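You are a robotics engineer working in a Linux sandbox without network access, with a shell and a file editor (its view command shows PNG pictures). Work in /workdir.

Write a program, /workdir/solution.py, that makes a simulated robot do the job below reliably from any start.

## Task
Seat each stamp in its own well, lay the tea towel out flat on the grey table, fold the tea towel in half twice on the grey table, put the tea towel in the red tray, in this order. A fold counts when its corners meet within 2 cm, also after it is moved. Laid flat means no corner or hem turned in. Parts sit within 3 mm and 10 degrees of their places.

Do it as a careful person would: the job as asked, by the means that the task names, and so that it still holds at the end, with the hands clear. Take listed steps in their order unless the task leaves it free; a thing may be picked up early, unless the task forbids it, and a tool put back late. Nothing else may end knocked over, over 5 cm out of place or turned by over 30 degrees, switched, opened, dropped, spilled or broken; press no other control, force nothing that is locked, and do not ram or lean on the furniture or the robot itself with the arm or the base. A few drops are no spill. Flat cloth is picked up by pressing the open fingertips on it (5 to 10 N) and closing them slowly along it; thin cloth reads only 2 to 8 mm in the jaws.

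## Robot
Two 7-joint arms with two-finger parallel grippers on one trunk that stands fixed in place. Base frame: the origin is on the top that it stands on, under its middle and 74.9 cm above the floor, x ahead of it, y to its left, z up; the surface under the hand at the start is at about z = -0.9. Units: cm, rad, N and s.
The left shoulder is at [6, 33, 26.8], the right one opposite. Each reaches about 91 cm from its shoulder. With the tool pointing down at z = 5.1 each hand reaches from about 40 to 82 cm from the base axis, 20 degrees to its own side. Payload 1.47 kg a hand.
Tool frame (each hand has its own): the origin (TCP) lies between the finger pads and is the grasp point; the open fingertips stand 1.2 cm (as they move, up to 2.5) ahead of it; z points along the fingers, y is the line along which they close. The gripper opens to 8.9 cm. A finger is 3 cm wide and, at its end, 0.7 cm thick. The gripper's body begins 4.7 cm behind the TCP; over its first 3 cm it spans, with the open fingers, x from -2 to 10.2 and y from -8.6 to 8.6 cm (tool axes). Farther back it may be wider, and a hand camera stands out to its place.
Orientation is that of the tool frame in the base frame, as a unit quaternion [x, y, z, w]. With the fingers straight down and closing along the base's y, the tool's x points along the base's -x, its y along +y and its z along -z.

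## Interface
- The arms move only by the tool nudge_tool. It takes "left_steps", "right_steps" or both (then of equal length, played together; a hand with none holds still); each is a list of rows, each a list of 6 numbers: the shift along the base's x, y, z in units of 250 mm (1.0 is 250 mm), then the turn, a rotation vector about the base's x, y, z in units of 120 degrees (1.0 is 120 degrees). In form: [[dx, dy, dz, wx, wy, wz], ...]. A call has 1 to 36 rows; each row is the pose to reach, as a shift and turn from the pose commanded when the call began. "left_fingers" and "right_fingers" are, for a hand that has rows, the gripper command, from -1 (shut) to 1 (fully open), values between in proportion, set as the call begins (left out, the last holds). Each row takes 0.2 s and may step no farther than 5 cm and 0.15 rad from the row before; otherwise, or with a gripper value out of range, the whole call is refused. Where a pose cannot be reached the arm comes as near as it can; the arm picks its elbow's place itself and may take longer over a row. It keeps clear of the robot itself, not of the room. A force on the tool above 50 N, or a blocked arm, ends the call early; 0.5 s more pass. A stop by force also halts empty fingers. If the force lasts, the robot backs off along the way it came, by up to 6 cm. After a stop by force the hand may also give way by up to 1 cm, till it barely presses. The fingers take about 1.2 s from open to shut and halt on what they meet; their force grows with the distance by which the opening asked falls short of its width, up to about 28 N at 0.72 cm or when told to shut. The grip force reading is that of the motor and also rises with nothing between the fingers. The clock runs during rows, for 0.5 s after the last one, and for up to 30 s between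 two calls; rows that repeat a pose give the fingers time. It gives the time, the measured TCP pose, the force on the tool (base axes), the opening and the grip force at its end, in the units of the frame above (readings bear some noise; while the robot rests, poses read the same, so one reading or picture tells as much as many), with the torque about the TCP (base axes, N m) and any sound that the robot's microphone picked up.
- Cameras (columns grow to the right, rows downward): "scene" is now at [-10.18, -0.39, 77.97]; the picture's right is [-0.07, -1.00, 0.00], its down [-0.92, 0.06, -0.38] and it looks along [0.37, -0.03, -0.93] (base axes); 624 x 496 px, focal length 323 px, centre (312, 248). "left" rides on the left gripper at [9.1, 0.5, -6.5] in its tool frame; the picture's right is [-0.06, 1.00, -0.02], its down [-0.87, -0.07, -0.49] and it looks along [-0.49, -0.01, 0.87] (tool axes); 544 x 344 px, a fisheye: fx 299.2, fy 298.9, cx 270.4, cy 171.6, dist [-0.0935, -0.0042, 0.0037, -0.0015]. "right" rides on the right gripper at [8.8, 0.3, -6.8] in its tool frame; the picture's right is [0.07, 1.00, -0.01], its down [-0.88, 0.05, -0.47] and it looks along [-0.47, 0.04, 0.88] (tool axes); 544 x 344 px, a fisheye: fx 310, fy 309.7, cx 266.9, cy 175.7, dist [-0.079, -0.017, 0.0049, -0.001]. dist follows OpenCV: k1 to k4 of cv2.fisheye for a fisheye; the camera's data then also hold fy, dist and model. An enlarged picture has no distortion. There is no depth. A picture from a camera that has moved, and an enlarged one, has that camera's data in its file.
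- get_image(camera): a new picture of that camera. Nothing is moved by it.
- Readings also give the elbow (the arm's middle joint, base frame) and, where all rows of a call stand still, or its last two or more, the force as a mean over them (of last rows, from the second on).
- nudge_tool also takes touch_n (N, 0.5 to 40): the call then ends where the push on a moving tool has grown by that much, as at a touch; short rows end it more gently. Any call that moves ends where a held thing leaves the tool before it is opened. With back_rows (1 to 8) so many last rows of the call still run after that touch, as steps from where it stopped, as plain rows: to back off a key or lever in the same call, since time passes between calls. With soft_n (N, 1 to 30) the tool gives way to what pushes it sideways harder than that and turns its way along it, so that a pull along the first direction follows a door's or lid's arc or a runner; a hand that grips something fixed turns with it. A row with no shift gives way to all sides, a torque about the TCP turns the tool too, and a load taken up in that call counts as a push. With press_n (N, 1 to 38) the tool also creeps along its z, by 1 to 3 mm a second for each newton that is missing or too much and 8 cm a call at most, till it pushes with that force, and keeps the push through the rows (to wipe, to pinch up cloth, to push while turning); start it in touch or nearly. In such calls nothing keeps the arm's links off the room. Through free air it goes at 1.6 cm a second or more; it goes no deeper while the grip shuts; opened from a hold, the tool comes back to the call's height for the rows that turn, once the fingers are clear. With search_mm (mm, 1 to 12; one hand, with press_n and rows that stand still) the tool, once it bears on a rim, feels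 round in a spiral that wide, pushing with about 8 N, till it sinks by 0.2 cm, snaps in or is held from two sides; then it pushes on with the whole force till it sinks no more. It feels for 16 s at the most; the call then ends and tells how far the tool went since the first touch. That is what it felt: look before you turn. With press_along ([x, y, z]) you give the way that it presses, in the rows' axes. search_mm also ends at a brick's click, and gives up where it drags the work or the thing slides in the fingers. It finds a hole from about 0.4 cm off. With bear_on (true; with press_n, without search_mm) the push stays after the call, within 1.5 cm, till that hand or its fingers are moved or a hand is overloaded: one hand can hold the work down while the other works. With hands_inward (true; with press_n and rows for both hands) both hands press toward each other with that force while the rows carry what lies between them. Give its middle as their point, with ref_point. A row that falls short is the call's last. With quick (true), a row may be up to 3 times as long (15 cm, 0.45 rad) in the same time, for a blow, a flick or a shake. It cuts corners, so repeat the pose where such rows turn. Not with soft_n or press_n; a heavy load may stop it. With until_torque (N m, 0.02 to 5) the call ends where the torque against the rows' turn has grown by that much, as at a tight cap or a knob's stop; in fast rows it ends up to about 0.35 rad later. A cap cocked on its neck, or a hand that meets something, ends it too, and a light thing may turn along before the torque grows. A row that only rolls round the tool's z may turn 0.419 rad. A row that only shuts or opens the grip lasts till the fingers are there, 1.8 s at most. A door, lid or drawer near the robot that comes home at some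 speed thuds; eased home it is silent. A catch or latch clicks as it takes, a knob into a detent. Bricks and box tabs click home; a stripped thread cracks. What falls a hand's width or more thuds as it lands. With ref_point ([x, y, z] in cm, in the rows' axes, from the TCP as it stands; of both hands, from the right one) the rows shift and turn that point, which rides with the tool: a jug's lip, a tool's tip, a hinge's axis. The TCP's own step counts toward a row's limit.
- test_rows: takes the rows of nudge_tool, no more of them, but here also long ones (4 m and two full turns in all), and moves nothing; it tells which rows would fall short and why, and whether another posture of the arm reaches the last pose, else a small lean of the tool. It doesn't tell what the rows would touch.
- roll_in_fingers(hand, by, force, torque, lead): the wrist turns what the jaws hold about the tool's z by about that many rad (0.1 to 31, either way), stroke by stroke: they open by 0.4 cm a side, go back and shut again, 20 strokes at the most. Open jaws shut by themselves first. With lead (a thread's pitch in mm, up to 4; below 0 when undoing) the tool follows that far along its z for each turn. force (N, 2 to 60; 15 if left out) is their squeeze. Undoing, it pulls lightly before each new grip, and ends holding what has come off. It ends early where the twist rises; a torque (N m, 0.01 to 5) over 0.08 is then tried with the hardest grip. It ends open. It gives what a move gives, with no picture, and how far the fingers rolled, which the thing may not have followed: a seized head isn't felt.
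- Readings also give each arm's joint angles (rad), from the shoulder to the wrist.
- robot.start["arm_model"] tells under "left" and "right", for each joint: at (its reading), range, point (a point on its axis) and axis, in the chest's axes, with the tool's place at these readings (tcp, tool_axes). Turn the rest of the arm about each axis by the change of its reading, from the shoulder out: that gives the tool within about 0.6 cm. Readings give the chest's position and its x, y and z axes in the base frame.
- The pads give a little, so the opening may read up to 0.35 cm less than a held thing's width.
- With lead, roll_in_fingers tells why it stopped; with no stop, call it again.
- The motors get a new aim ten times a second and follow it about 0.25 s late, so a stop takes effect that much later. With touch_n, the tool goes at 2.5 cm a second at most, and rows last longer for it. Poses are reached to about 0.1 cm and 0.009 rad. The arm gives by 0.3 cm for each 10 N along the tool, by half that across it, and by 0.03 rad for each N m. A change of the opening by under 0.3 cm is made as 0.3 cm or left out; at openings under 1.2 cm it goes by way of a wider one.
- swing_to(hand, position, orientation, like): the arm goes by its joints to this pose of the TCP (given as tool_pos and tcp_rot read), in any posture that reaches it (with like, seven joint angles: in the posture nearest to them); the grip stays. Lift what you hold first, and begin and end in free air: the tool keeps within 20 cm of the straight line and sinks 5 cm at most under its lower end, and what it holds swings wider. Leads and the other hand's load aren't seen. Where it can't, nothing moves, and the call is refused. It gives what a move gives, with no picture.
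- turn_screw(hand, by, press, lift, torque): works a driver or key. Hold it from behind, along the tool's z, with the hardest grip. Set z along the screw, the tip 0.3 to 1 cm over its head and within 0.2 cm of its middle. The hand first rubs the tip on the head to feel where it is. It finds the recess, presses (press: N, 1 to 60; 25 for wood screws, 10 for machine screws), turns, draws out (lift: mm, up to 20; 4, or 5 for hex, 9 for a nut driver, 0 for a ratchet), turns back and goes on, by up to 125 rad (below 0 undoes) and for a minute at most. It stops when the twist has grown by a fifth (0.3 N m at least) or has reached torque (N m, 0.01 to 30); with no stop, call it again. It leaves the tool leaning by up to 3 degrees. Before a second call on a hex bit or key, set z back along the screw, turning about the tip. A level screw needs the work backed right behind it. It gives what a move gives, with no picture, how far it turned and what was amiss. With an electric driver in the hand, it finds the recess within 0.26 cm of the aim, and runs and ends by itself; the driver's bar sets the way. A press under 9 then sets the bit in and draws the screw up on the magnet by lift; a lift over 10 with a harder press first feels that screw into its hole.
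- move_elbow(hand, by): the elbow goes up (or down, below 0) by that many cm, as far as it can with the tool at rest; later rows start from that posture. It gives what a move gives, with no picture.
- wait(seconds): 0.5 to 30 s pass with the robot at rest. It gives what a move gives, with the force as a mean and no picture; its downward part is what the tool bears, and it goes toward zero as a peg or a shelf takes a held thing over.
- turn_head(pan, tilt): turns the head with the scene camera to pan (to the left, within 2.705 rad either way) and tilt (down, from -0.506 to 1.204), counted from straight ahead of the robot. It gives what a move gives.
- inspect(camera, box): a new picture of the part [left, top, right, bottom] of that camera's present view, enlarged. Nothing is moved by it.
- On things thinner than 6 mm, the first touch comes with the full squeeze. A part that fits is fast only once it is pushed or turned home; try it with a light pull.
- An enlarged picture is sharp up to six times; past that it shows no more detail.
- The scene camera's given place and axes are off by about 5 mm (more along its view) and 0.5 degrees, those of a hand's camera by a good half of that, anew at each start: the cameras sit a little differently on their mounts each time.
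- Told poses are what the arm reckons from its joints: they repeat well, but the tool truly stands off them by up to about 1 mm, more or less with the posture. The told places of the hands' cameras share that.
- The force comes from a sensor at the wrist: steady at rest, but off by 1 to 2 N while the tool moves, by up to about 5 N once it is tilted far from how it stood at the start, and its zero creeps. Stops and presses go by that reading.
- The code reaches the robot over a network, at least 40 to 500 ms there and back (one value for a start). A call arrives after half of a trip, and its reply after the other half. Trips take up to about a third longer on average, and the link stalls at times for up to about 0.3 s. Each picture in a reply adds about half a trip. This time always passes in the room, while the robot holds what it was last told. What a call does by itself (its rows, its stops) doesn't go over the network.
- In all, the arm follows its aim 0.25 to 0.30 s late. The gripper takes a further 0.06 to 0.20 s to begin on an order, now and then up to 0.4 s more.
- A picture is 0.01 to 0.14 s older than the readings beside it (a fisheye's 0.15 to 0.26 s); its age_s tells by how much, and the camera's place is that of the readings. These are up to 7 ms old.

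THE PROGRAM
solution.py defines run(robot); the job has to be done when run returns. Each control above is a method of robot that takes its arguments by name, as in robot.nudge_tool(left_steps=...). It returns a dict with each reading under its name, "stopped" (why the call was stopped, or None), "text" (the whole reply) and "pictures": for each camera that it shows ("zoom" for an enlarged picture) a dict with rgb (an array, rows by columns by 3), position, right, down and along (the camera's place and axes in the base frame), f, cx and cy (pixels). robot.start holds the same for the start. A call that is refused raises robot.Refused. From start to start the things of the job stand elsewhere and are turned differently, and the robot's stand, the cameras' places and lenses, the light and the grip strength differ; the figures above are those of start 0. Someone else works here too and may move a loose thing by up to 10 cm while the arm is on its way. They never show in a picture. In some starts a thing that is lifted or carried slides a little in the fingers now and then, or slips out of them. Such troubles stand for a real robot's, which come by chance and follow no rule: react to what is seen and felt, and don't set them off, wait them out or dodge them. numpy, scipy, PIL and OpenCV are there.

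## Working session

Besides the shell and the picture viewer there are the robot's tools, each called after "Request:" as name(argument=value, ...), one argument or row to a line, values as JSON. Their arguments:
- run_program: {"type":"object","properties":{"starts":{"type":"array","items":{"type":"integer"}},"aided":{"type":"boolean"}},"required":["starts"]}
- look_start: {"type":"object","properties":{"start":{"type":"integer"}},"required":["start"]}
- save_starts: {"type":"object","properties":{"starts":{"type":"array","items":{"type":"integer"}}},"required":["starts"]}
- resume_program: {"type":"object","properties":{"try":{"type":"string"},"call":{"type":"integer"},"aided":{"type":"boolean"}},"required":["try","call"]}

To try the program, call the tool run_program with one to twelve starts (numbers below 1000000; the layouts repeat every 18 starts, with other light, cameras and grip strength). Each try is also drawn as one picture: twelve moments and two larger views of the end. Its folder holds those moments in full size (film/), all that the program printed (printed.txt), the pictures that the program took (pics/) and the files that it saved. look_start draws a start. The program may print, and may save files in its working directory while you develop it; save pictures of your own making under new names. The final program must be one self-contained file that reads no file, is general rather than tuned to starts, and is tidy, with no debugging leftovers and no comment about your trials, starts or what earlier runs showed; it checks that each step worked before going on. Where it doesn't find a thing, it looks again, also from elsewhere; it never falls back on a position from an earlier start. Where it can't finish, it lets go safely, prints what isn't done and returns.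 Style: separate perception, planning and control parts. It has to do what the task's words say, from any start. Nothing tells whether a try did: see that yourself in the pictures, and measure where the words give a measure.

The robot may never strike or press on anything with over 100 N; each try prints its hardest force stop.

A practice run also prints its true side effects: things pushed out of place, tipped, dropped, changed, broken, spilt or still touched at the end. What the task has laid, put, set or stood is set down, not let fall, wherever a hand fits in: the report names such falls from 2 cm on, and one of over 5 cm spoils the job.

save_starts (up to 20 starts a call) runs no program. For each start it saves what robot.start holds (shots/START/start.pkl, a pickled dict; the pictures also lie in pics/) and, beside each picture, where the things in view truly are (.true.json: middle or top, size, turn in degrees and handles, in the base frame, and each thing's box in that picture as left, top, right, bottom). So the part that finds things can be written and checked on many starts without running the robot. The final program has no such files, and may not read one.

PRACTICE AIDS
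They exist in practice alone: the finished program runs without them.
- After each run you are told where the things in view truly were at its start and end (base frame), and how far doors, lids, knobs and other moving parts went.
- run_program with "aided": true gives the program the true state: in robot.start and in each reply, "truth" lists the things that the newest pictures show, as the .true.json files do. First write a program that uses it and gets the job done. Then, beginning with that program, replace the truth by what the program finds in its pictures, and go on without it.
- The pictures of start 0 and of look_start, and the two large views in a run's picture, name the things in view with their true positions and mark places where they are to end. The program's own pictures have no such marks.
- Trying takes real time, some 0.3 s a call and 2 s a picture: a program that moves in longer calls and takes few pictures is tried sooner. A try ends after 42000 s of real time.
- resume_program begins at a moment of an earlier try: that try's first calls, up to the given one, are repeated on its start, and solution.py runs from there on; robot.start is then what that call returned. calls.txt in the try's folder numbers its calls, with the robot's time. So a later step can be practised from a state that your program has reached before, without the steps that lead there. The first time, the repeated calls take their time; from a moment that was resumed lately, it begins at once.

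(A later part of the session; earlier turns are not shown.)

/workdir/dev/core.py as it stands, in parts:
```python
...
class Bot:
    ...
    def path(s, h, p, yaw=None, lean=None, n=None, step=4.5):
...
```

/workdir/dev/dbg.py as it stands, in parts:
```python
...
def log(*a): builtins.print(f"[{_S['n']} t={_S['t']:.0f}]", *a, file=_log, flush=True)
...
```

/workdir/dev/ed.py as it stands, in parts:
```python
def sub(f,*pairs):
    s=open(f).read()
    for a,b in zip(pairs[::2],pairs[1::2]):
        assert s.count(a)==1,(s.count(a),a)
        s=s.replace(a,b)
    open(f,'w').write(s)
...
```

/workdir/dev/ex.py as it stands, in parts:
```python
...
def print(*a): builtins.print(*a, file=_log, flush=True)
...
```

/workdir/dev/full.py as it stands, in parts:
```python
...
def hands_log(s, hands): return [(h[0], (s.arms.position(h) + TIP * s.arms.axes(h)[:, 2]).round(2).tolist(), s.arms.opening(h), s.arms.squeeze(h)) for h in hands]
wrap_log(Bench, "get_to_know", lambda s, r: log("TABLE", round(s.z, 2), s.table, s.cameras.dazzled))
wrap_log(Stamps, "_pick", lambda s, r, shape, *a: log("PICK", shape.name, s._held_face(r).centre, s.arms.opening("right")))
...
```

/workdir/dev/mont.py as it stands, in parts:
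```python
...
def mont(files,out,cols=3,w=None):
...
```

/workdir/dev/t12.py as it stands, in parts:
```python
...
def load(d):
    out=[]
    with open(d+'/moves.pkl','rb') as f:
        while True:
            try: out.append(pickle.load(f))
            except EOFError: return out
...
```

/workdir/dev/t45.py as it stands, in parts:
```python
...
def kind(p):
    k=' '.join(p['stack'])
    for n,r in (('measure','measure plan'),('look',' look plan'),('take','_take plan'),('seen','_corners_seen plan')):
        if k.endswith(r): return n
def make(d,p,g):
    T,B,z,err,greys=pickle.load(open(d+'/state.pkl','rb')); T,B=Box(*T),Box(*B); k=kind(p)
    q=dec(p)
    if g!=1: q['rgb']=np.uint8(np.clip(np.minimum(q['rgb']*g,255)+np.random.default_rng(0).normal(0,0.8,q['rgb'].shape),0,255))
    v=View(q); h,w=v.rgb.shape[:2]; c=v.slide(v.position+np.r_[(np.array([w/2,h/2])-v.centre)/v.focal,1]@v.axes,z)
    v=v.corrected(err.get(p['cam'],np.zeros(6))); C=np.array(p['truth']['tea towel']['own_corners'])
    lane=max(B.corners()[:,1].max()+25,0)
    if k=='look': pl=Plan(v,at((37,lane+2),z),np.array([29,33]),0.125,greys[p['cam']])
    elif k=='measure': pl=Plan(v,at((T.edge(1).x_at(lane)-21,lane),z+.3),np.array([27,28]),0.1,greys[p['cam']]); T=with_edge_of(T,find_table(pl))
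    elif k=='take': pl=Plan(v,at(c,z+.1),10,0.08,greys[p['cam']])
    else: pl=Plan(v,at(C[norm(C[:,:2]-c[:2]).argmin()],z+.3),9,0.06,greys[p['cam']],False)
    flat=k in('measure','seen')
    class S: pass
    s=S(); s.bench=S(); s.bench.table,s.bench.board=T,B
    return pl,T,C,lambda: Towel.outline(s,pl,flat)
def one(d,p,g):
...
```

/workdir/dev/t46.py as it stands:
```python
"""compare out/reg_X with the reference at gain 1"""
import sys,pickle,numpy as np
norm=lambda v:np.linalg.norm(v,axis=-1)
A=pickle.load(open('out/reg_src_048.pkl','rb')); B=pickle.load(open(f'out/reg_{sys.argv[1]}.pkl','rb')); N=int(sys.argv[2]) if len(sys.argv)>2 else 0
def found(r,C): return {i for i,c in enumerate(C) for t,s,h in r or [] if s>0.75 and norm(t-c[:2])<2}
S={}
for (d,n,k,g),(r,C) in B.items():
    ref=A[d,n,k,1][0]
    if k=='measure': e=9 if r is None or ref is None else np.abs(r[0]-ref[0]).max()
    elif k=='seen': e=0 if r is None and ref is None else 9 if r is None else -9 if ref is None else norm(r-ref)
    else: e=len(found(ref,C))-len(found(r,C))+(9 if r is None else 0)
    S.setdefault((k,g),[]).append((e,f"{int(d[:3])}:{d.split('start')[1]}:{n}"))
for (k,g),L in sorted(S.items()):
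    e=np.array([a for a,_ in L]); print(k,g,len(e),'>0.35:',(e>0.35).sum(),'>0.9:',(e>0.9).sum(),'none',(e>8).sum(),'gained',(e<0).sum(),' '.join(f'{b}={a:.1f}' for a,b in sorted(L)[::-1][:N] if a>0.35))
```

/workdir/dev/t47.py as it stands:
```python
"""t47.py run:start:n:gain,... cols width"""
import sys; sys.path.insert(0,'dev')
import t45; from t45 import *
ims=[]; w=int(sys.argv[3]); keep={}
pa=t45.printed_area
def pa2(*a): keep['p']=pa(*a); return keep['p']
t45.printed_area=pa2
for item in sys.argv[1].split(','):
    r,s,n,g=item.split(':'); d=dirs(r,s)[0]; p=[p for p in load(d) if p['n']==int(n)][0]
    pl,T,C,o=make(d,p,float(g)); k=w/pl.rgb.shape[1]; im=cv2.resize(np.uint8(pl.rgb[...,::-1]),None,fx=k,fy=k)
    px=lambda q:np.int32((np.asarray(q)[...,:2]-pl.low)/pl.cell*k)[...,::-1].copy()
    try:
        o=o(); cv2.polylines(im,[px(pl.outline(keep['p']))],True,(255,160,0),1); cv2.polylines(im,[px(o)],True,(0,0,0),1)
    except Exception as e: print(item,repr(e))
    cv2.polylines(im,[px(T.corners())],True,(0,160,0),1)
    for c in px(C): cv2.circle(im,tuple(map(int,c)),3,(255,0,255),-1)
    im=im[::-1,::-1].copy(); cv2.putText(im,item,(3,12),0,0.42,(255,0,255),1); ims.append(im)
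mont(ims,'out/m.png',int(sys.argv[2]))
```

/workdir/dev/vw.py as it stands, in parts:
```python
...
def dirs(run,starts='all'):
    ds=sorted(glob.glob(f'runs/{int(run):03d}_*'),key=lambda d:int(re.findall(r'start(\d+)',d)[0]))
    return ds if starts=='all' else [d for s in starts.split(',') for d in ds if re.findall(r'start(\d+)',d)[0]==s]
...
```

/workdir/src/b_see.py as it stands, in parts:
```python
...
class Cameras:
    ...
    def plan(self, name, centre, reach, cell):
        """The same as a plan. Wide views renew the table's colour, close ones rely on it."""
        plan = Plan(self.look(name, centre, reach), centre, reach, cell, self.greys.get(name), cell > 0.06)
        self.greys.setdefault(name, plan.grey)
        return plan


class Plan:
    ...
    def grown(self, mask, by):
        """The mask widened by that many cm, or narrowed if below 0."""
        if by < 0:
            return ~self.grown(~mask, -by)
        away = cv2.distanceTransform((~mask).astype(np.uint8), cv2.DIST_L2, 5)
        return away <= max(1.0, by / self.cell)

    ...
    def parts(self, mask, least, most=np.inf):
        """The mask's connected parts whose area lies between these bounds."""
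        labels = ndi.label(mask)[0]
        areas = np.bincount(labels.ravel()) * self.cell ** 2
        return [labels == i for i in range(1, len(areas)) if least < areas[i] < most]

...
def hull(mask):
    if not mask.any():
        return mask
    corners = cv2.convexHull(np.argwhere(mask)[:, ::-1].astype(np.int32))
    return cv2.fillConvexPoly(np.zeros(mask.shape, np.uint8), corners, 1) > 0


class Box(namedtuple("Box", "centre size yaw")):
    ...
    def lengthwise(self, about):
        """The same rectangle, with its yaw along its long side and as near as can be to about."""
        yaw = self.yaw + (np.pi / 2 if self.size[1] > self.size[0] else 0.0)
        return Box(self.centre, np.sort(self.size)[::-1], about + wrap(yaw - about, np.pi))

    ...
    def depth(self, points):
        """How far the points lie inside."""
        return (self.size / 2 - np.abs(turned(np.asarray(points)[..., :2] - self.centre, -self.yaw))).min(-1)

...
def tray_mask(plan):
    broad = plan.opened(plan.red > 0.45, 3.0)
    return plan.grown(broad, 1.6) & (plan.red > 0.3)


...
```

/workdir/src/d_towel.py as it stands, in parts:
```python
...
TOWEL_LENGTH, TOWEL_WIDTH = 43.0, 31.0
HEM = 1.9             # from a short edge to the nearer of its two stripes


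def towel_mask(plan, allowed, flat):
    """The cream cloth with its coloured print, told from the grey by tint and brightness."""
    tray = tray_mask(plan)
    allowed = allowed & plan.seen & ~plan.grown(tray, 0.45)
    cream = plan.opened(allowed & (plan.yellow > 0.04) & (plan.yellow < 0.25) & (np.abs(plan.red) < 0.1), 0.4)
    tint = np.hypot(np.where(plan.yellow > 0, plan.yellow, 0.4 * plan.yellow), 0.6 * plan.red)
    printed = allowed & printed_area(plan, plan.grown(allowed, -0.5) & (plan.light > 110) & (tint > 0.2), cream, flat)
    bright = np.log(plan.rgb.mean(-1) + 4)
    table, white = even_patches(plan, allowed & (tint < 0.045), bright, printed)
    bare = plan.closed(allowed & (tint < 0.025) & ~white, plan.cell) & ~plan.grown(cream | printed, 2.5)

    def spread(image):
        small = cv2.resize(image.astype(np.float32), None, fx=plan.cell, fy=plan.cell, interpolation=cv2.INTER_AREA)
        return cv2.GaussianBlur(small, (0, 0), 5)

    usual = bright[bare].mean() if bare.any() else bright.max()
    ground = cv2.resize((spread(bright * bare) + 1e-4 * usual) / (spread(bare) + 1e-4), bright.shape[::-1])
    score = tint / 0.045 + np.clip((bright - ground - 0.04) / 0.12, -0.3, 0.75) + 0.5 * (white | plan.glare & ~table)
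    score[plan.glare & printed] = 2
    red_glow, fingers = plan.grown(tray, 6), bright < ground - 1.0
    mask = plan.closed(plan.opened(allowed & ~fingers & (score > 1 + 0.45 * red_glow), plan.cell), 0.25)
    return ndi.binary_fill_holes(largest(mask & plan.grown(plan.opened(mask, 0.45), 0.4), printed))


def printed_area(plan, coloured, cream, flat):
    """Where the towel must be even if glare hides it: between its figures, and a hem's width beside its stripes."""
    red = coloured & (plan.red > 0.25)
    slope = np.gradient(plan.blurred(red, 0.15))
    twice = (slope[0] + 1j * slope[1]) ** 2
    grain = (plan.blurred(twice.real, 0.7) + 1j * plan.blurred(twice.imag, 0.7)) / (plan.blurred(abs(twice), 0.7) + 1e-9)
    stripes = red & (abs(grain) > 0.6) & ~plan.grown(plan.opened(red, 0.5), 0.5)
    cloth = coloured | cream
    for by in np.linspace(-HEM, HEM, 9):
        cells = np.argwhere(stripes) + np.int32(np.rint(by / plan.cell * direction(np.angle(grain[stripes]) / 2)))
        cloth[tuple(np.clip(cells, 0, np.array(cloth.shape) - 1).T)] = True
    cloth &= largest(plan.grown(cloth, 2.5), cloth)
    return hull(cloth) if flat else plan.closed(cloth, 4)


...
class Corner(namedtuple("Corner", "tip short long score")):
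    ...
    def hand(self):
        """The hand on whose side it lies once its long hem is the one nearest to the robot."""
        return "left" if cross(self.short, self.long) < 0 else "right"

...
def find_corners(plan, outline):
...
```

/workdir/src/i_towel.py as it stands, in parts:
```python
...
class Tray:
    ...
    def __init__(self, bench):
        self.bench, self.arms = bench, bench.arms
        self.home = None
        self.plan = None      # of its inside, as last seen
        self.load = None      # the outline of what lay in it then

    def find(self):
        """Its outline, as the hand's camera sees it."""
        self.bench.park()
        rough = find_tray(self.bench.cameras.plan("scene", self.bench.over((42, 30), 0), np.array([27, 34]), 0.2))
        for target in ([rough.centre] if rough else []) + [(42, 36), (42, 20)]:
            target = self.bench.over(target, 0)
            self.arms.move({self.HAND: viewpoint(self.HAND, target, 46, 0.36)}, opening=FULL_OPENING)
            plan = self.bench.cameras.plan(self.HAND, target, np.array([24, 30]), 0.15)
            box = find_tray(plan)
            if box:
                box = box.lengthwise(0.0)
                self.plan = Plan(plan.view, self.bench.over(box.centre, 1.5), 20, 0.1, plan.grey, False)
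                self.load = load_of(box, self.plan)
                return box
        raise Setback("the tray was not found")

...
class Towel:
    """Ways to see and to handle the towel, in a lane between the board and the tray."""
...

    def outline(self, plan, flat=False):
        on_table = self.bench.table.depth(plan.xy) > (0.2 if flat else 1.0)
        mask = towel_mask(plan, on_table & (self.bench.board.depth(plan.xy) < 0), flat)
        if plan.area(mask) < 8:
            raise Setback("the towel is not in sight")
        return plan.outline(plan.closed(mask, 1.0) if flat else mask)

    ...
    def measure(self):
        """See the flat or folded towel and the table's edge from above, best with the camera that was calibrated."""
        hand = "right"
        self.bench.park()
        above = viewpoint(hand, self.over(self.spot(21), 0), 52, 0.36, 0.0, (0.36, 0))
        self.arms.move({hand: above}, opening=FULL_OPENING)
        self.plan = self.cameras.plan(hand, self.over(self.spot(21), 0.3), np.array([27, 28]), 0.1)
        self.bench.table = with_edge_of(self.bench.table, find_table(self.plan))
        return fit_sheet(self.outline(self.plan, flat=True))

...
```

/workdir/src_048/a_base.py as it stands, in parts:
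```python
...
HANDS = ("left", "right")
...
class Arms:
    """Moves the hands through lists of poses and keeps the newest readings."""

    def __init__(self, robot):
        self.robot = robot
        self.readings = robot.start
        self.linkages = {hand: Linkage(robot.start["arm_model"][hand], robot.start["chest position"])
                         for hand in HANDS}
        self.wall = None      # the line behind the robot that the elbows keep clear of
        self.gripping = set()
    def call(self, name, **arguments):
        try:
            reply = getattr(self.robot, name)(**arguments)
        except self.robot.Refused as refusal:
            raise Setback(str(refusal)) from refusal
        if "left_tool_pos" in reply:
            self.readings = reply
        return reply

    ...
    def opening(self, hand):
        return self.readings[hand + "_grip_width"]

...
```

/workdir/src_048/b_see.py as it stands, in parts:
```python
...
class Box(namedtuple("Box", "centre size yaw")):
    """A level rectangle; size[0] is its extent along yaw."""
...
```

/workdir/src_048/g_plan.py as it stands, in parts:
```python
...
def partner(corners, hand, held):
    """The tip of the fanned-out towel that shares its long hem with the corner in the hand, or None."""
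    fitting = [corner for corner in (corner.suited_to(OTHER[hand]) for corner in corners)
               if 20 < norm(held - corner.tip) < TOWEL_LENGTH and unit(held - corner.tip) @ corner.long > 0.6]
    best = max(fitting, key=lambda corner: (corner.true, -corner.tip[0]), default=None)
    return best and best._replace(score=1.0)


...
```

View /workdir/out/m.png

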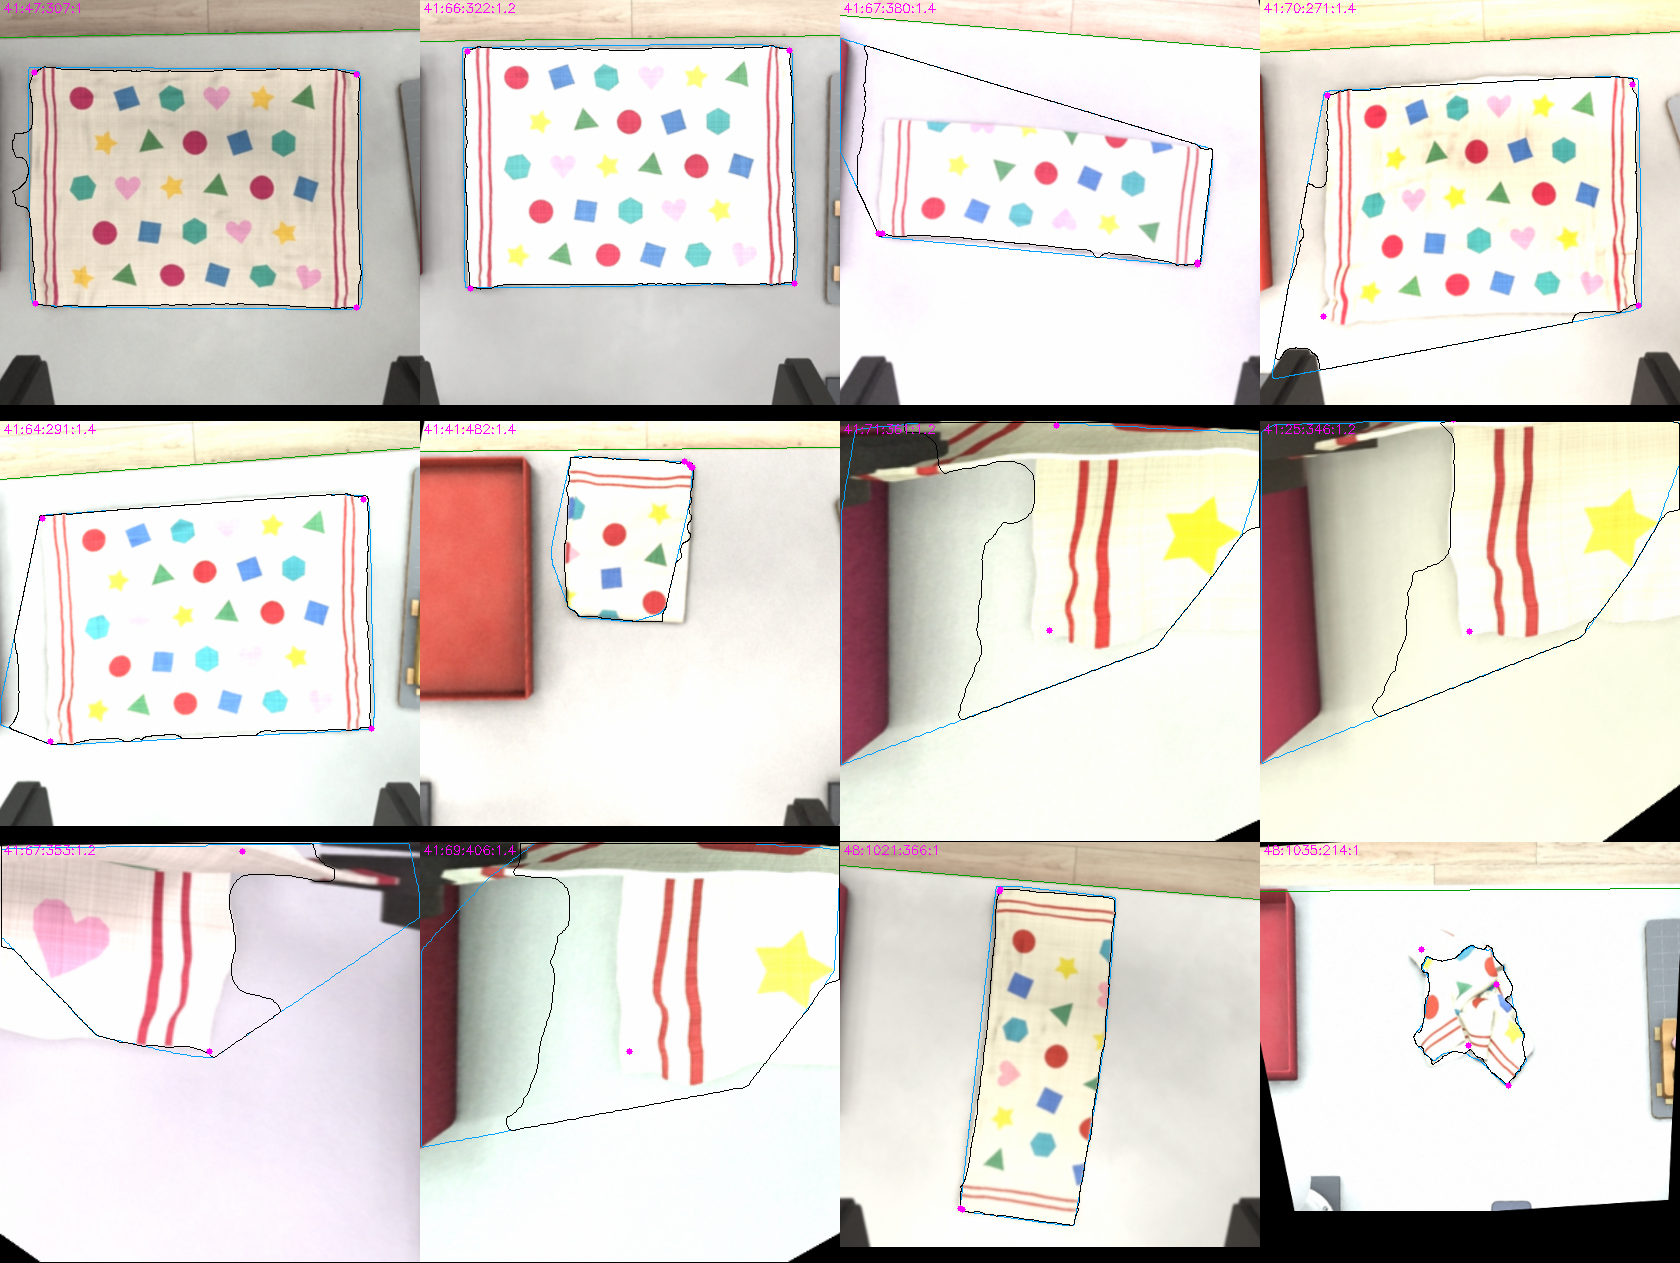

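```bash
cd /workdir && cat > /tmp/p.py <<'E'
import sys; sys.path.insert(0,'dev')
from ed import *
sub('src/d_towel.py','HEM = 1.9 ','HEM = 1.6 ',
'''def towel_mask(plan, allowed, flat):''','''def towel_mask(plan, allowed, tray, convex):''',
'''    tray = tray_mask(plan)
    allowed = allowed & plan.seen & ~plan.grown(tray, 0.45)
''','''    walls = tray_mask(plan) | (tray.depth(plan.xy) > -2) & (plan.red > 0.3)
    red_glow = plan.grown(walls, 6) | (tray.depth(plan.xy) > -6)
    allowed = allowed & plan.seen & ~plan.grown(walls, 0.45)
''',
'''    printed = allowed & printed_area(plan, plan.grown(allowed, -0.5) & (plan.light > 110) & (tint > 0.2), cream, flat)
''','''    marks = plan.grown(allowed, -0.5) & (plan.light > 110) & ((tint > 0.2) | cream & ~red_glow)
    printed = allowed & printed_area(plan, marks, convex)
''',
'''    red_glow, fingers = plan.grown(tray, 6), bright < ground - 1.0
''','''    fingers = bright < ground - 1.0
''',
'def printed_area(plan, coloured, cream, flat):','def printed_area(plan, marks, convex):',
'red = coloured & (plan.red','red = marks & (plan.red',
'''    cloth = coloured | cream
''','''    stripes &= np.any(plan.parts(plan.grown(stripes, 0.6), 9), 0)
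    cloth = marks.copy()
''','hull(cloth) if flat else','hull(cloth) if convex else')
sub('src/i_towel.py','def outline(self, plan, flat=False):','def outline(self, plan, flat=False, convex=False):',
'< 0), flat)','< 0), self.tray.box, convex)','self.outline(self.plan, flat=True)','self.outline(self.plan, flat=True, convex=True)',
'''        self.plan = None      # of its inside, as last seen
''','''        self.box = None       # its outline, as last seen
        self.plan = None      # of its inside
''','''                box = box.lengthwise(0.0)
''','''                box = self.box = box.lengthwise(0.0)
''')
sub('dev/t45.py','''    return pl,T,C,lambda: Towel.outline(s,pl,flat)''','''    s.tray=S()
    for l in open(d+'/log.txt'):
        m=re.match(r'\\[(\\d+) t=\\d+\\] TRAY \\[(.*?)\\] \\[(.*?)\\] (\\S+)',l)
        if m and int(m[1])<=p['n']: s.tray.box=Box(np.array(m[2].split(),float),np.array(m[3].split(),float),np.radians(float(m[4])))
    return pl,T,C,lambda: Towel.outline(s,pl,flat,k=='measure')''')
sub('dev/full.py',', s.cameras.dazzled','')
E
python3 /tmp/p.py && time python3 dev/t45.py '(1,1.2,1.4)' 2>&1 | tail -3; python3 dev/t46.py src 12
```

```text
1500
look 1 131 >0.35: 3 >0.9: 3 none 0 gained 4 48:1021:402=1.0 48:1021:206=1.0 41:25:203=1.0
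look 1.2 33 >0.35: 0 >0.9: 0 none 0 gained 0 
look 1.4 33 >0.35: 0 >0.9: 0 none 0 gained 0 
measure 1 348 >0.35: 4 >0.9: 3 none 3 gained 0 48:1056:290=19.8 48:1056:388=14.2 48:1021:366=9.8 48:1056:375=0.6
measure 1.2 135 >0.35: 6 >0.9: 2 none 0 gained 0 41:47:319=1.6 41:66:322=0.9 41:69:384=0.7 41:47:444=0.5 41:69:512=0.5 41:69:349=0.4
measure 1.4 135 >0.35: 72 >0.9: 28 none 0 gained 0 41:41:482=3.1 41:41:449=3.0 41:71:465=3.0 41:65:533=3.0 41:41:492=3.0 41:67:496=2.9 41:47:453=2.9 41:65:492=2.8 41:29:463=2.8 41:47:444=2.8 41:67:464=2.8 41:67:455=2.7
seen 1 272 >0.35: 1 >0.9: 0 none 0 gained 0 41:47:324=0.4
seen 1.2 110 >0.35: 3 >0.9: 0 none 0 gained 0 41:25:422=0.6 41:29:425=0.4 41:47:324=0.4
seen 1.4 110 >0.35: 11 >0.9: 0 none 0 gained 0 41:65:463=0.8 41:25:422=0.6 41:69:483=0.6 41:47:326=0.5 41:65:389=0.5 41:47:324=0.5 41:65:372=0.5 41:71:346=0.5 41:69:408=0.5 41:47:415=0.4 41:29:425=0.4
take 1 127 >0.35: 4 >0.9: 4 none 4 gained 1 48:1035:289=9.0 48:1035:265=9.0 48:1035:241=9.0 48:1035:217=9.0
take 1.2 33 >0.35: 0 >0.9: 0 none 0 gained 0 
take 1.4 33 >0.35: 1 >0.9: 1 none 0 gained 0 41:69:249=1.0
real	1m59.229s
user	3m50.177s
sys	0m3.797s
```

```bash
cd /workdir && python3 dev/t47.py 41:47:319:1.2,41:69:384:1.2,41:47:324:1,41:25:422:1.2,48:1021:402:1,48:1021:206:1,41:25:203:1,48:1059:224:1 4 420; python3 - <<'E'
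import pickle,numpy as np
np.set_printoptions(precision=2,suppress=True)
A=pickle.load(open('out/reg_src_048.pkl','rb')); B=pickle.load(open('out/reg_src.pkl','rb'))
for k in (('048_start1021',402,'look',1),('048_start1021',206,'look',1),('041_start25',203,'look',1)):
    for R in (A,B): print([(t.round(1).tolist(),round(float(s),2)) for t,s,h in R[k][0] if s>0.6])
for d,n in (('041_start66',322),('041_start47',319),('041_start69',384)): print((B[d,n,'measure',1.2][0][0]-A[d,n,'measure',1][0][0]).ravel())
E
```

```text
[([29.8, -9.0], 0.76), ([34.8, 2.0], 0.91)]
[([29.8, -9.0], 0.76), ([35.4, 1.8], 0.64)]
[([25.9, -0.1], 0.76), ([22.4, -8.1], 0.8)]
[([26.0, -0.1], 0.75)]
[([18.3, -6.4], 0.91)]
[]
[-0.1  -0.03  0.08 -0.15 -0.    0.09 -0.07  0.04  0.77  0.95]
[ 0.26  0.06  0.03 -0.02  0.08 -0.02  0.34  0.08  1.62  1.44]
[-0.03  0.   -0.09  0.   -0.08  0.   -0.02 -0.    0.4   0.7 ]
```

View /workdir/out/m.png

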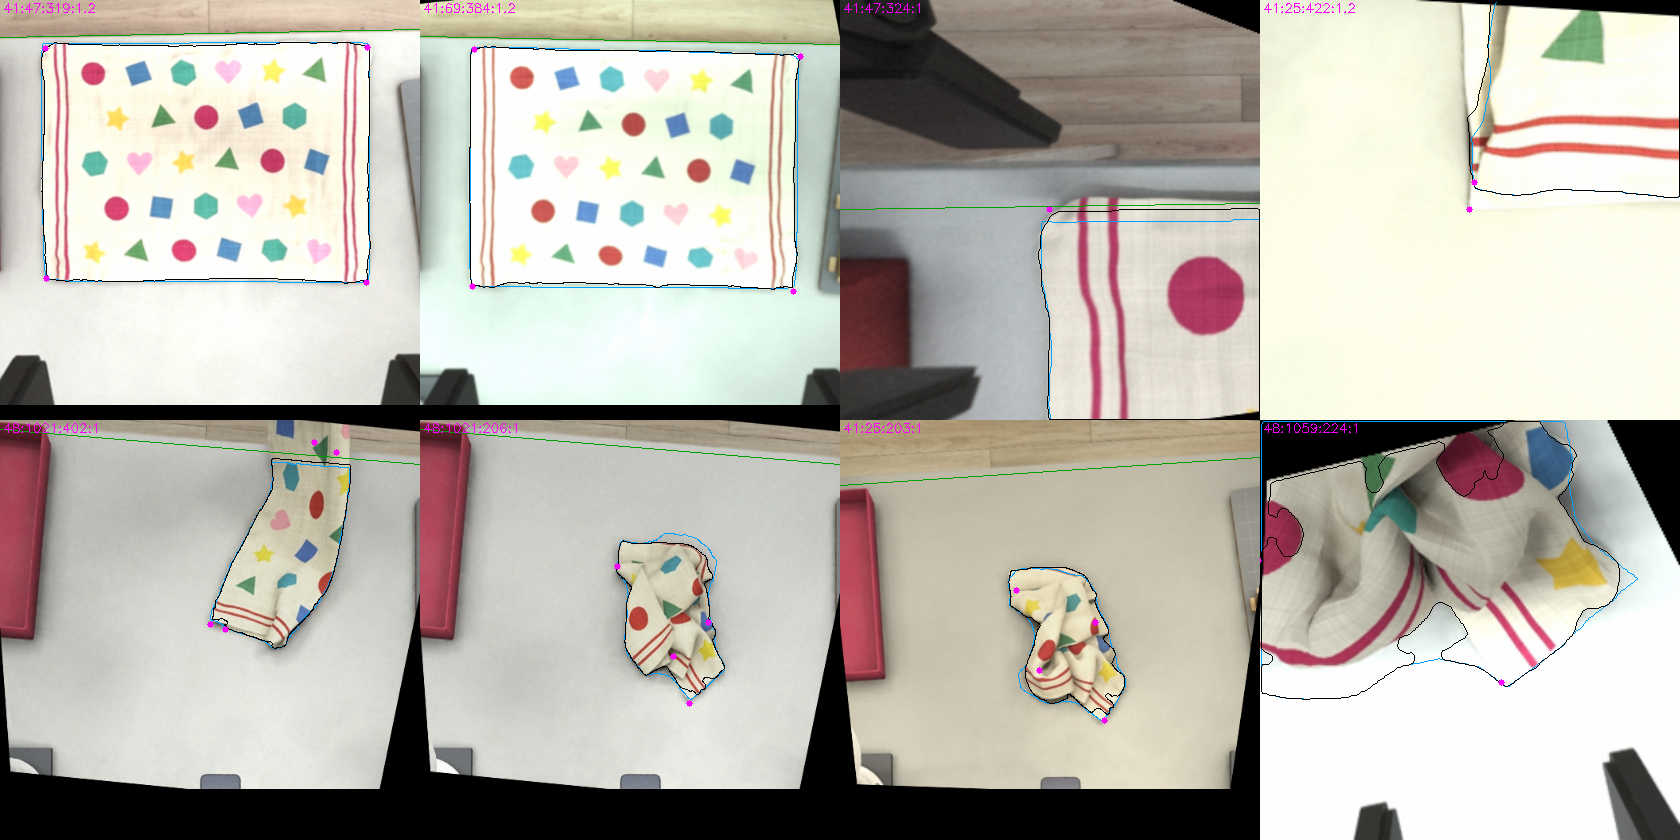

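```bash
cd /workdir && cat > /tmp/p.py <<'E'
import sys; sys.path.insert(0,'dev')
from ed import *
sub('src/d_towel.py','    score[plan.glare & printed] = 2\n','    score[printed & (plan.glare | (bright > ground + 0.1))] = 2\n')
E
python3 /tmp/p.py && time python3 dev/t45.py '(1,1.2,1.4)' 2>&1 | tail -3; python3 dev/t46.py src 6 | cut -c1-170; cat > dev/t48.py <<'E'
"""partner choice after the fan-out"""
import sys; sys.path.insert(0,'dev')
from t45 import *
ims=[]
for r in sys.argv[1:]:
  for d in dirs(r):
    if not os.path.exists(d+'/state.pkl'): continue
    L=open(d+'/log.txt').read()
    for p in load(d):
        if kind(p)!='look' or 'tea towel' not in p['truth']: continue
        prev=[m for m in re.findall(r'\[(\d+) t=\d+\] (SPAN|LOOK|SETBACK)',L) if int(m[0])<p['n']]
        if not prev or prev[-1][1]!='SPAN': continue
        R=p['readings']; hand=min(HANDS,key=lambda h:R[h+'_grip_width']); held=np.array(R[hand+'_tool_pos'][:2])
        pl,T,C,o=make(d,p,1); o=o(); cs=find_corners(pl,o); i=norm(C[:,:2]-held).argmin(); j=i^1
        s=partner(cs,hand,held); ok=s is not None and norm(s.tip-C[j,:2])<3.5
        tag=f"{r}:{d.split('start')[1]}:{p['n']}"
        if not ok:
            print(tag,hand[0],'held off',norm(C[i,:2]-held).round(1),'true',C[j],'chosen',s and s.tip.round(1))
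            k=0.8; im=cv2.resize(np.uint8(pl.rgb[...,::-1]),None,fx=k,fy=k); px=lambda q:np.int32((np.asarray(q)[...,:2]-pl.low)/pl.cell*k)[...,::-1].copy()
            cv2.polylines(im,[px(o)],True,(0,0,0),1)
            for n,c in enumerate(px(C)): cv2.circle(im,tuple(map(int,c)),4,(0,200,0) if n==j else (255,0,255),-1)
            if s: cv2.circle(im,tuple(map(int,px(s.tip))),8,(255,0,0),2)
            im=im[::-1,::-1].copy(); cv2.putText(im,tag,(3,12),0,0.42,(255,0,255),1); ims.append(im)
        else: print('ok',end=' ')
mont(ims,'out/m.png',4)
E
python3 dev/t48.py 38 39 41 48
```

```text
1500
look 1 131 >0.35: 3 >0.9: 3 none 0 gained 4 48:1021:402=1.0 48:1021:206=1.0 41:25:203=1.0
look 1.2 33 >0.35: 0 >0.9: 0 none 0 gained 0 
look 1.4 33 >0.35: 0 >0.9: 0 none 0 gained 0 
measure 1 348 >0.35: 7 >0.9: 4 none 3 gained 0 48:1056:290=19.8 48:1056:388=14.2 48:1021:366=9.8 48:1002:325=6.2 41:64:508=0.6 48:1056:375=0.6
measure 1.2 135 >0.35: 7 >0.9: 2 none 0 gained 0 41:47:319=1.6 41:66:322=0.9 41:69:384=0.7 41:64:508=0.5 41:47:444=0.5 41:69:512=0.5
measure 1.4 135 >0.35: 72 >0.9: 28 none 0 gained 0 41:41:482=3.1 41:41:449=3.0 41:71:465=3.0 41:65:533=3.0 41:41:492=3.0 41:67:496=2.9
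seen 1 272 >0.35: 1 >0.9: 0 none 0 gained 0 41:47:324=0.4
seen 1.2 110 >0.35: 3 >0.9: 0 none 0 gained 0 41:25:422=0.6 41:29:425=0.4 41:47:324=0.4
seen 1.4 110 >0.35: 11 >0.9: 0 none 0 gained 0 41:65:463=0.8 41:25:422=0.6 41:69:483=0.6 41:47:326=0.5 41:65:389=0.5 41:47:324=0.5
take 1 127 >0.35: 4 >0.9: 4 none 4 gained 1 48:1035:289=9.0 48:1035:265=9.0 48:1035:241=9.0 48:1035:217=9.0
take 1.2 33 >0.35: 0 >0.9: 0 none 0 gained 0 
take 1.4 33 >0.35: 1 >0.9: 1 none 0 gained 0 41:69:249=1.0
ok ok 38:21:162 r held off 1.0 true [36.6  7.1  2.3] chosen [ 36.6 -10.2]
ok ok ok ok ok ok ok ok ok ok ok ok ok ok ok 39:41:615 l held off 2.4 true [ 59.1 -15.3  -0.9] chosen [ 30.9 -10.4]
39:41:701 r held off 1.9 true [50.2 14.7 -0.6] chosen [ 32.9 -15.9]
ok ok ok ok ok ok ok ok ok ok ok ok ok ok ok ok ok ok ok ok ok ok ok ok 48:1021:426 r held off 3.9 true [63.  18.1 -0.6] chosen [49.3 15.4]
48:1021:511 r held off 1.6 true [54.  12.7 -0.2] chosen [59.5 19.5]
48:1021:598 l held off 2.1 true [ 61.1 -16.3  -0.6] chosen [ 47.7 -11.2]
ok 48:1049:389 r held off 1.6 true [37.5  5.4 -0.9] chosen [ 34.3 -10.7]
ok ok 48:1056:451 l held off 1.9 true [39.9 -0.3 -0.4] chosen [38.7 13.6]
ok ok 
real	2m0.781s
user	3m52.516s
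sys	0m5.168s
```

View /workdir/out/m.png

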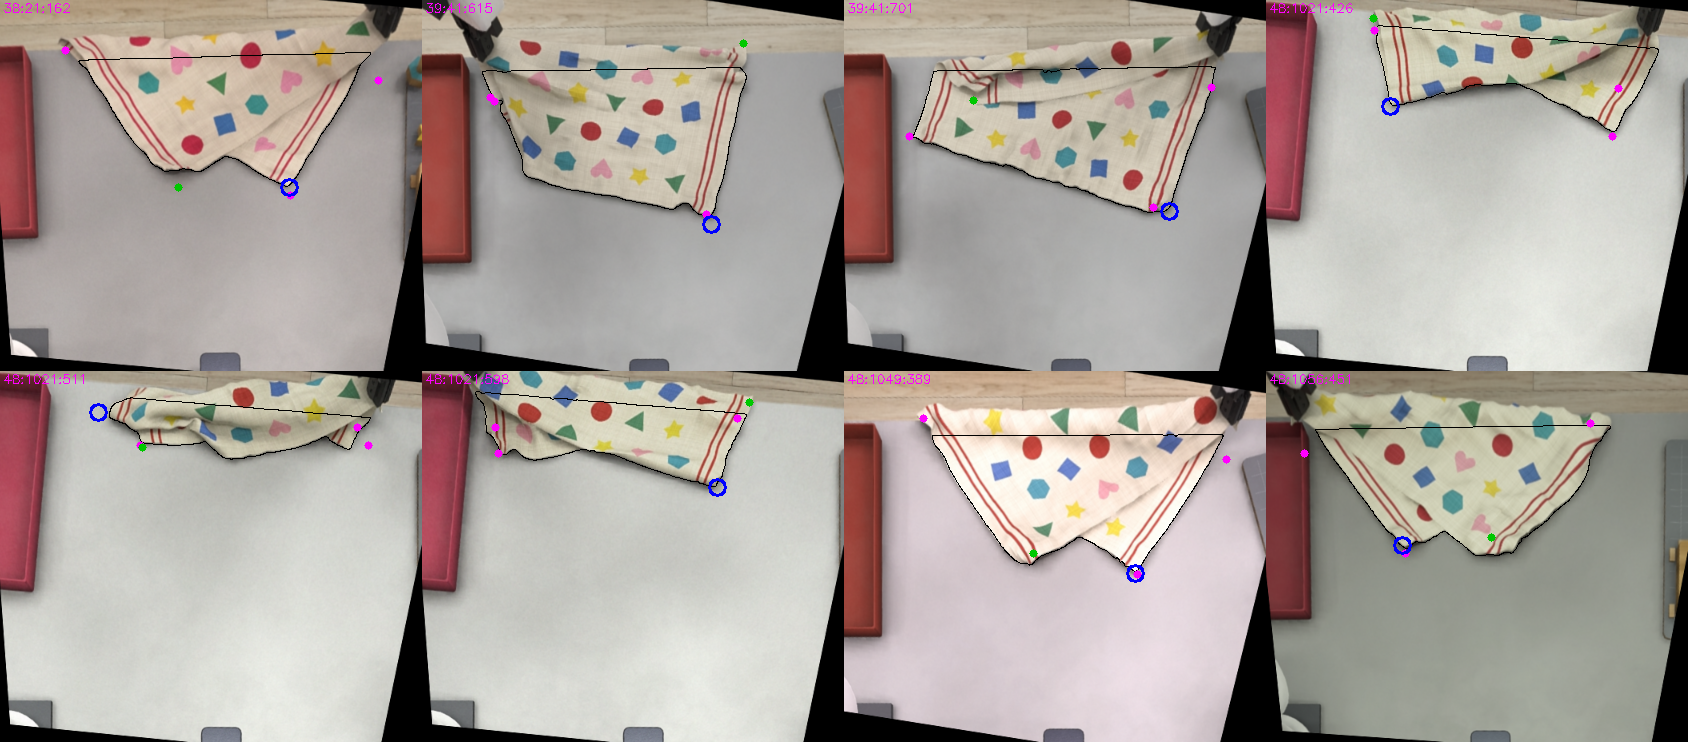

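```bash
cd /workdir && python3 dev/rel.py 48 all FOLD1,FOLD2,LOADED 2>&1 | cut -c1-170; grep 'SEEN\|SHEET' runs/048_start1002/log.txt | cut -c1-220 | tail -16;  python3 dev/t47.py 48:1002:325:1,41:64:508:1,48:1021:206:1,41:25:203:1 4 470
```

```text
s73 #1 0.2 0.2 s (0.9 0.6 1.9)(0.9 -1.0 1.6) r (-0.1 -0.3 0.2)(0.4 0.3 1.4) l (-0.1 -0.3 0.2)(0.2 0.3 0.9)
s73 #2 0.28 0.28 s (0.7 1.3 1.6)(0.8 1.3 1.5) r (0.0 0.1 0.8)(0.0 0.3 0.4)(0.2 -0.1 0.2) all 0.8 l (0.1 0.2 0.7)(0.0 0.3 0.4)(0.2 -0.1 0.2) all 0.7
s1002 #1 0.25 0.2 s (1.1 -0.1 2.3)(0.7 -0.7 1.6) r (0.2 -0.5 0.2)(-0.4 0.7 0.0) l (0.2 -0.4 0.2)(-0.5 0.8 0.0)
s1002 #2 0.28 0.28 s (0.8 1.8 1.8)(0.6 2.5 1.2) r (0.8 2.4 0.3)(0.8 0.4 0.1)(0.0 0.0 0.0) all 2.5 l (0.8 2.4 0.2)(0.7 0.4 0.1)(0.0 0.0 0.0) all 2.5
s1004 #1 0.19 0.19 s (0.7 0.5 1.6)(0.8 -1.0 1.7) r (0.1 -0.0 0.3)(0.1 -0.2 0.2) l (0.1 -0.1 0.3)(0.0 0.0 0.2)
s1004 #2 0.29 0.26 s (0.8 1.5 1.4)(0.7 1.4 1.4) r (-0.3 0.2 1.0)(-0.3 0.2 0.3)(-0.0 -0.1 0.1) all 1.1 l (-0.2 0.3 0.9)(-0.2 0.2 0.3)(0.0 0.0 0.1) all 1.0
s1013 #1 0.21 0.21 s (0.5 0.6 0.8)(0.8 -0.6 1.6) r (1.3 -0.3 1.4)(-0.5 0.3 0.0) l (1.2 -0.3 1.0)(-0.5 0.3 0.0)
s1013 #2 0.27 0.24 s (0.5 1.0 1.1)(0.5 1.9 0.8) r (0.5 1.8 0.7)(0.3 0.5 0.1)(0.2 1.0 0.1) all 2.0 l (0.4 1.8 0.7)(0.3 0.5 0.1)(0.2 1.0 0.1) all 2.0
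s1019 #1 0.2 0.2 s (0.9 1.0 1.8)(0.9 -0.9 1.9) r (0.6 -0.4 0.2)(0.1 -0.1 0.8) l (0.7 -0.4 0.2)(-0.0 -0.3 0.3)
s1019 #2 0.32 0.24 s (0.8 0.9 1.7)(0.8 1.5 1.6) r (-0.6 -0.4 1.1)(-0.6 -1.1 0.8)(-0.3 0.0 0.2) all 1.5 l (-0.6 -0.4 1.1)(-0.6 -1.1 0.8)(-0.2 0.0 0.2) all 1.5
s1021 #1 0.2 0.2 s (0.7 0.9 1.6)(0.7 -0.9 1.5) r (-0.3 -0.3 0.2)(-0.3 0.3 0.0) l (-0.2 -0.3 0.2)(-0.3 0.3 0.0)




s1081 #1 0.22 0.22 s (0.8 1.3 2.0)(0.8 -0.7 1.7) r (-0.4 0.0 0.2)(0.3 0.3 1.7) l (-0.3 0.0 0.1)(0.1 0.2 1.3)
s1081 #2 0.4 0.25 s (0.7 1.7 1.8)(0.8 1.3 1.6) r (-0.2 -0.3 0.5)(-0.3 0.2 0.3)(0.2 -0.0 0.2) all 0.6 l (-0.3 -0.3 0.4)(-0.3 0.1 0.3)(0.1 -0.0 0.1) all 0.6
s1096 #1 1.12 0.24 s (0.8 1.2 0.6)(0.7 -0.8 1.6) r (0.8 0.5 0.8)(0.4 0.5 0.2) l (0.8 0.5 0.9)(0.4 0.5 0.1)
s1096 #2 0.29 0.29 s (1.4 0.6 2.6)(1.0 1.2 1.7) r (-0.4 -0.7 0.6)(0.6 -0.3 0.2)(0.0 0.0 0.0) all 2.5 l (-0.6 -0.8 0.6)(0.5 -0.3 0.2)(0.0 0.0 0.0) all 2.4
[277 t=430] SHEET [[53.2, 22.4], [23.1, 20.9], [24.6, -21.0], [56.4, -21.1]] sides [30.11 41.91 31.76 43.61] skew -1.73 gaps [0.51 0.09 0.25 0.94] dent 0.38
[289 t=449] SHEET [[53.2, 22.1], [23.3, 21.7], [24.6, -21.5], [56.3, -20.8]] sides [29.93 43.22 31.69 43.05] skew -1.74 gaps [0.38 0.03 0.14 0.91] dent 0.4
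[301 t=473] SHEET [[53.6, 22.1], [22.6, 21.7], [25.0, -21.7], [55.8, -20.4]] sides [30.97 43.46 30.8  42.64] skew -1.29 gaps [0.31 0.09 0.03 0.47] dent 0.16
[313 t=492] SHEET [[53.7, 22.8], [22.7, 21.4], [24.5, -22.1], [56.0, -20.3]] sides [30.99 43.5  31.5  43.16] skew 0.25 gaps [0.4  0.12 0.05 0.48] dent 0.22
[325 t=511] SHEET [[57.8, 21.7], [26.5, 21.7], [26.7, -21.5], [58.2, -21.5]] sides [31.33 43.27 31.55 43.22] skew -0.29 gaps [0.39 0.16 0.03 0.37] dent 0.2
[330 t=521] SEEN 1 [([0.0, 0.0], [[-0.2, -0.3]]), ([-0.5, -0.8], [[-0.0, 0.6]])]
[345 t=542] SEEN -1 [([0.0, 0.0], [[-0.1, -0.2]]), ([-0.0, -0.2], [[0.0, 0.1]])]
[372 t=574] SHEET [[46.5, 22.4], [31.1, 21.9], [30.2, -21.1], [45.7, -21.4]] sides [15.44 43.   15.5  43.86] skew 0.74 gaps [0.84 0.2  0.31 0.51] dent 0.45
[383 t=599] SHEET [[46.5, 22.4], [30.9, 21.7], [30.3, -21.2], [45.7, -21.5]] sides [15.65 42.86 15.39 43.85] skew 0.81 gaps [0.85 0.18 0.29 0.46] dent 0.42
[397 t=627] SHEET [[58.0, 8.3], [15.0, 9.9], [14.4, -5.5], [58.2, -7.2]] sides [43.09 15.45 43.87 15.48] skew -0.66 gaps [0.2  0.27 0.41 0.61] dent 0.3
[401 t=634] SEEN 1 [([0.0, 0.0], [[-0.1, 0.6], [-0.5, 0.4]]), ([0.0, 0.0], [])]
[416 t=656] SEEN -1 [([0.0, 0.0], [[0.1, -1.6], [0.9, -1.1]]), ([1.0, -1.4], [])]
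[443 t=688] SHEET [[39.7, 9.6], [18.5, 10.7], [17.9, -6.8], [39.9, -6.6]] sides [21.2  17.51 21.98 16.17] skew -0.15 gaps [0.26 0.2  1.32 0.71] dent 0.44
[452 t=706] SHEET [[39.7, 9.6], [18.6, 10.7], [17.9, -6.8], [40.0, -6.4]] sides [21.19 17.49 22.04 16.01] skew -0.11 gaps [0.31 0.21 1.32 0.84] dent 0.49
[484 t=760] SHEET [[58.5, 8.5], [36.5, 8.3], [36.5, -7.6], [57.7, -9.0]] sides [22.03 15.96 21.21 17.54] skew -0.04 gaps [1.38 0.84 0.33 0.29] dent 0.33
[488 t=768] SEEN 1 [([0.0, 0.0], []), ([0.3, -0.5], [[-0.9, 0.4], [-0.0, 2.9], [-0.7, 2.4], [-0.4, 0.8]])]
```

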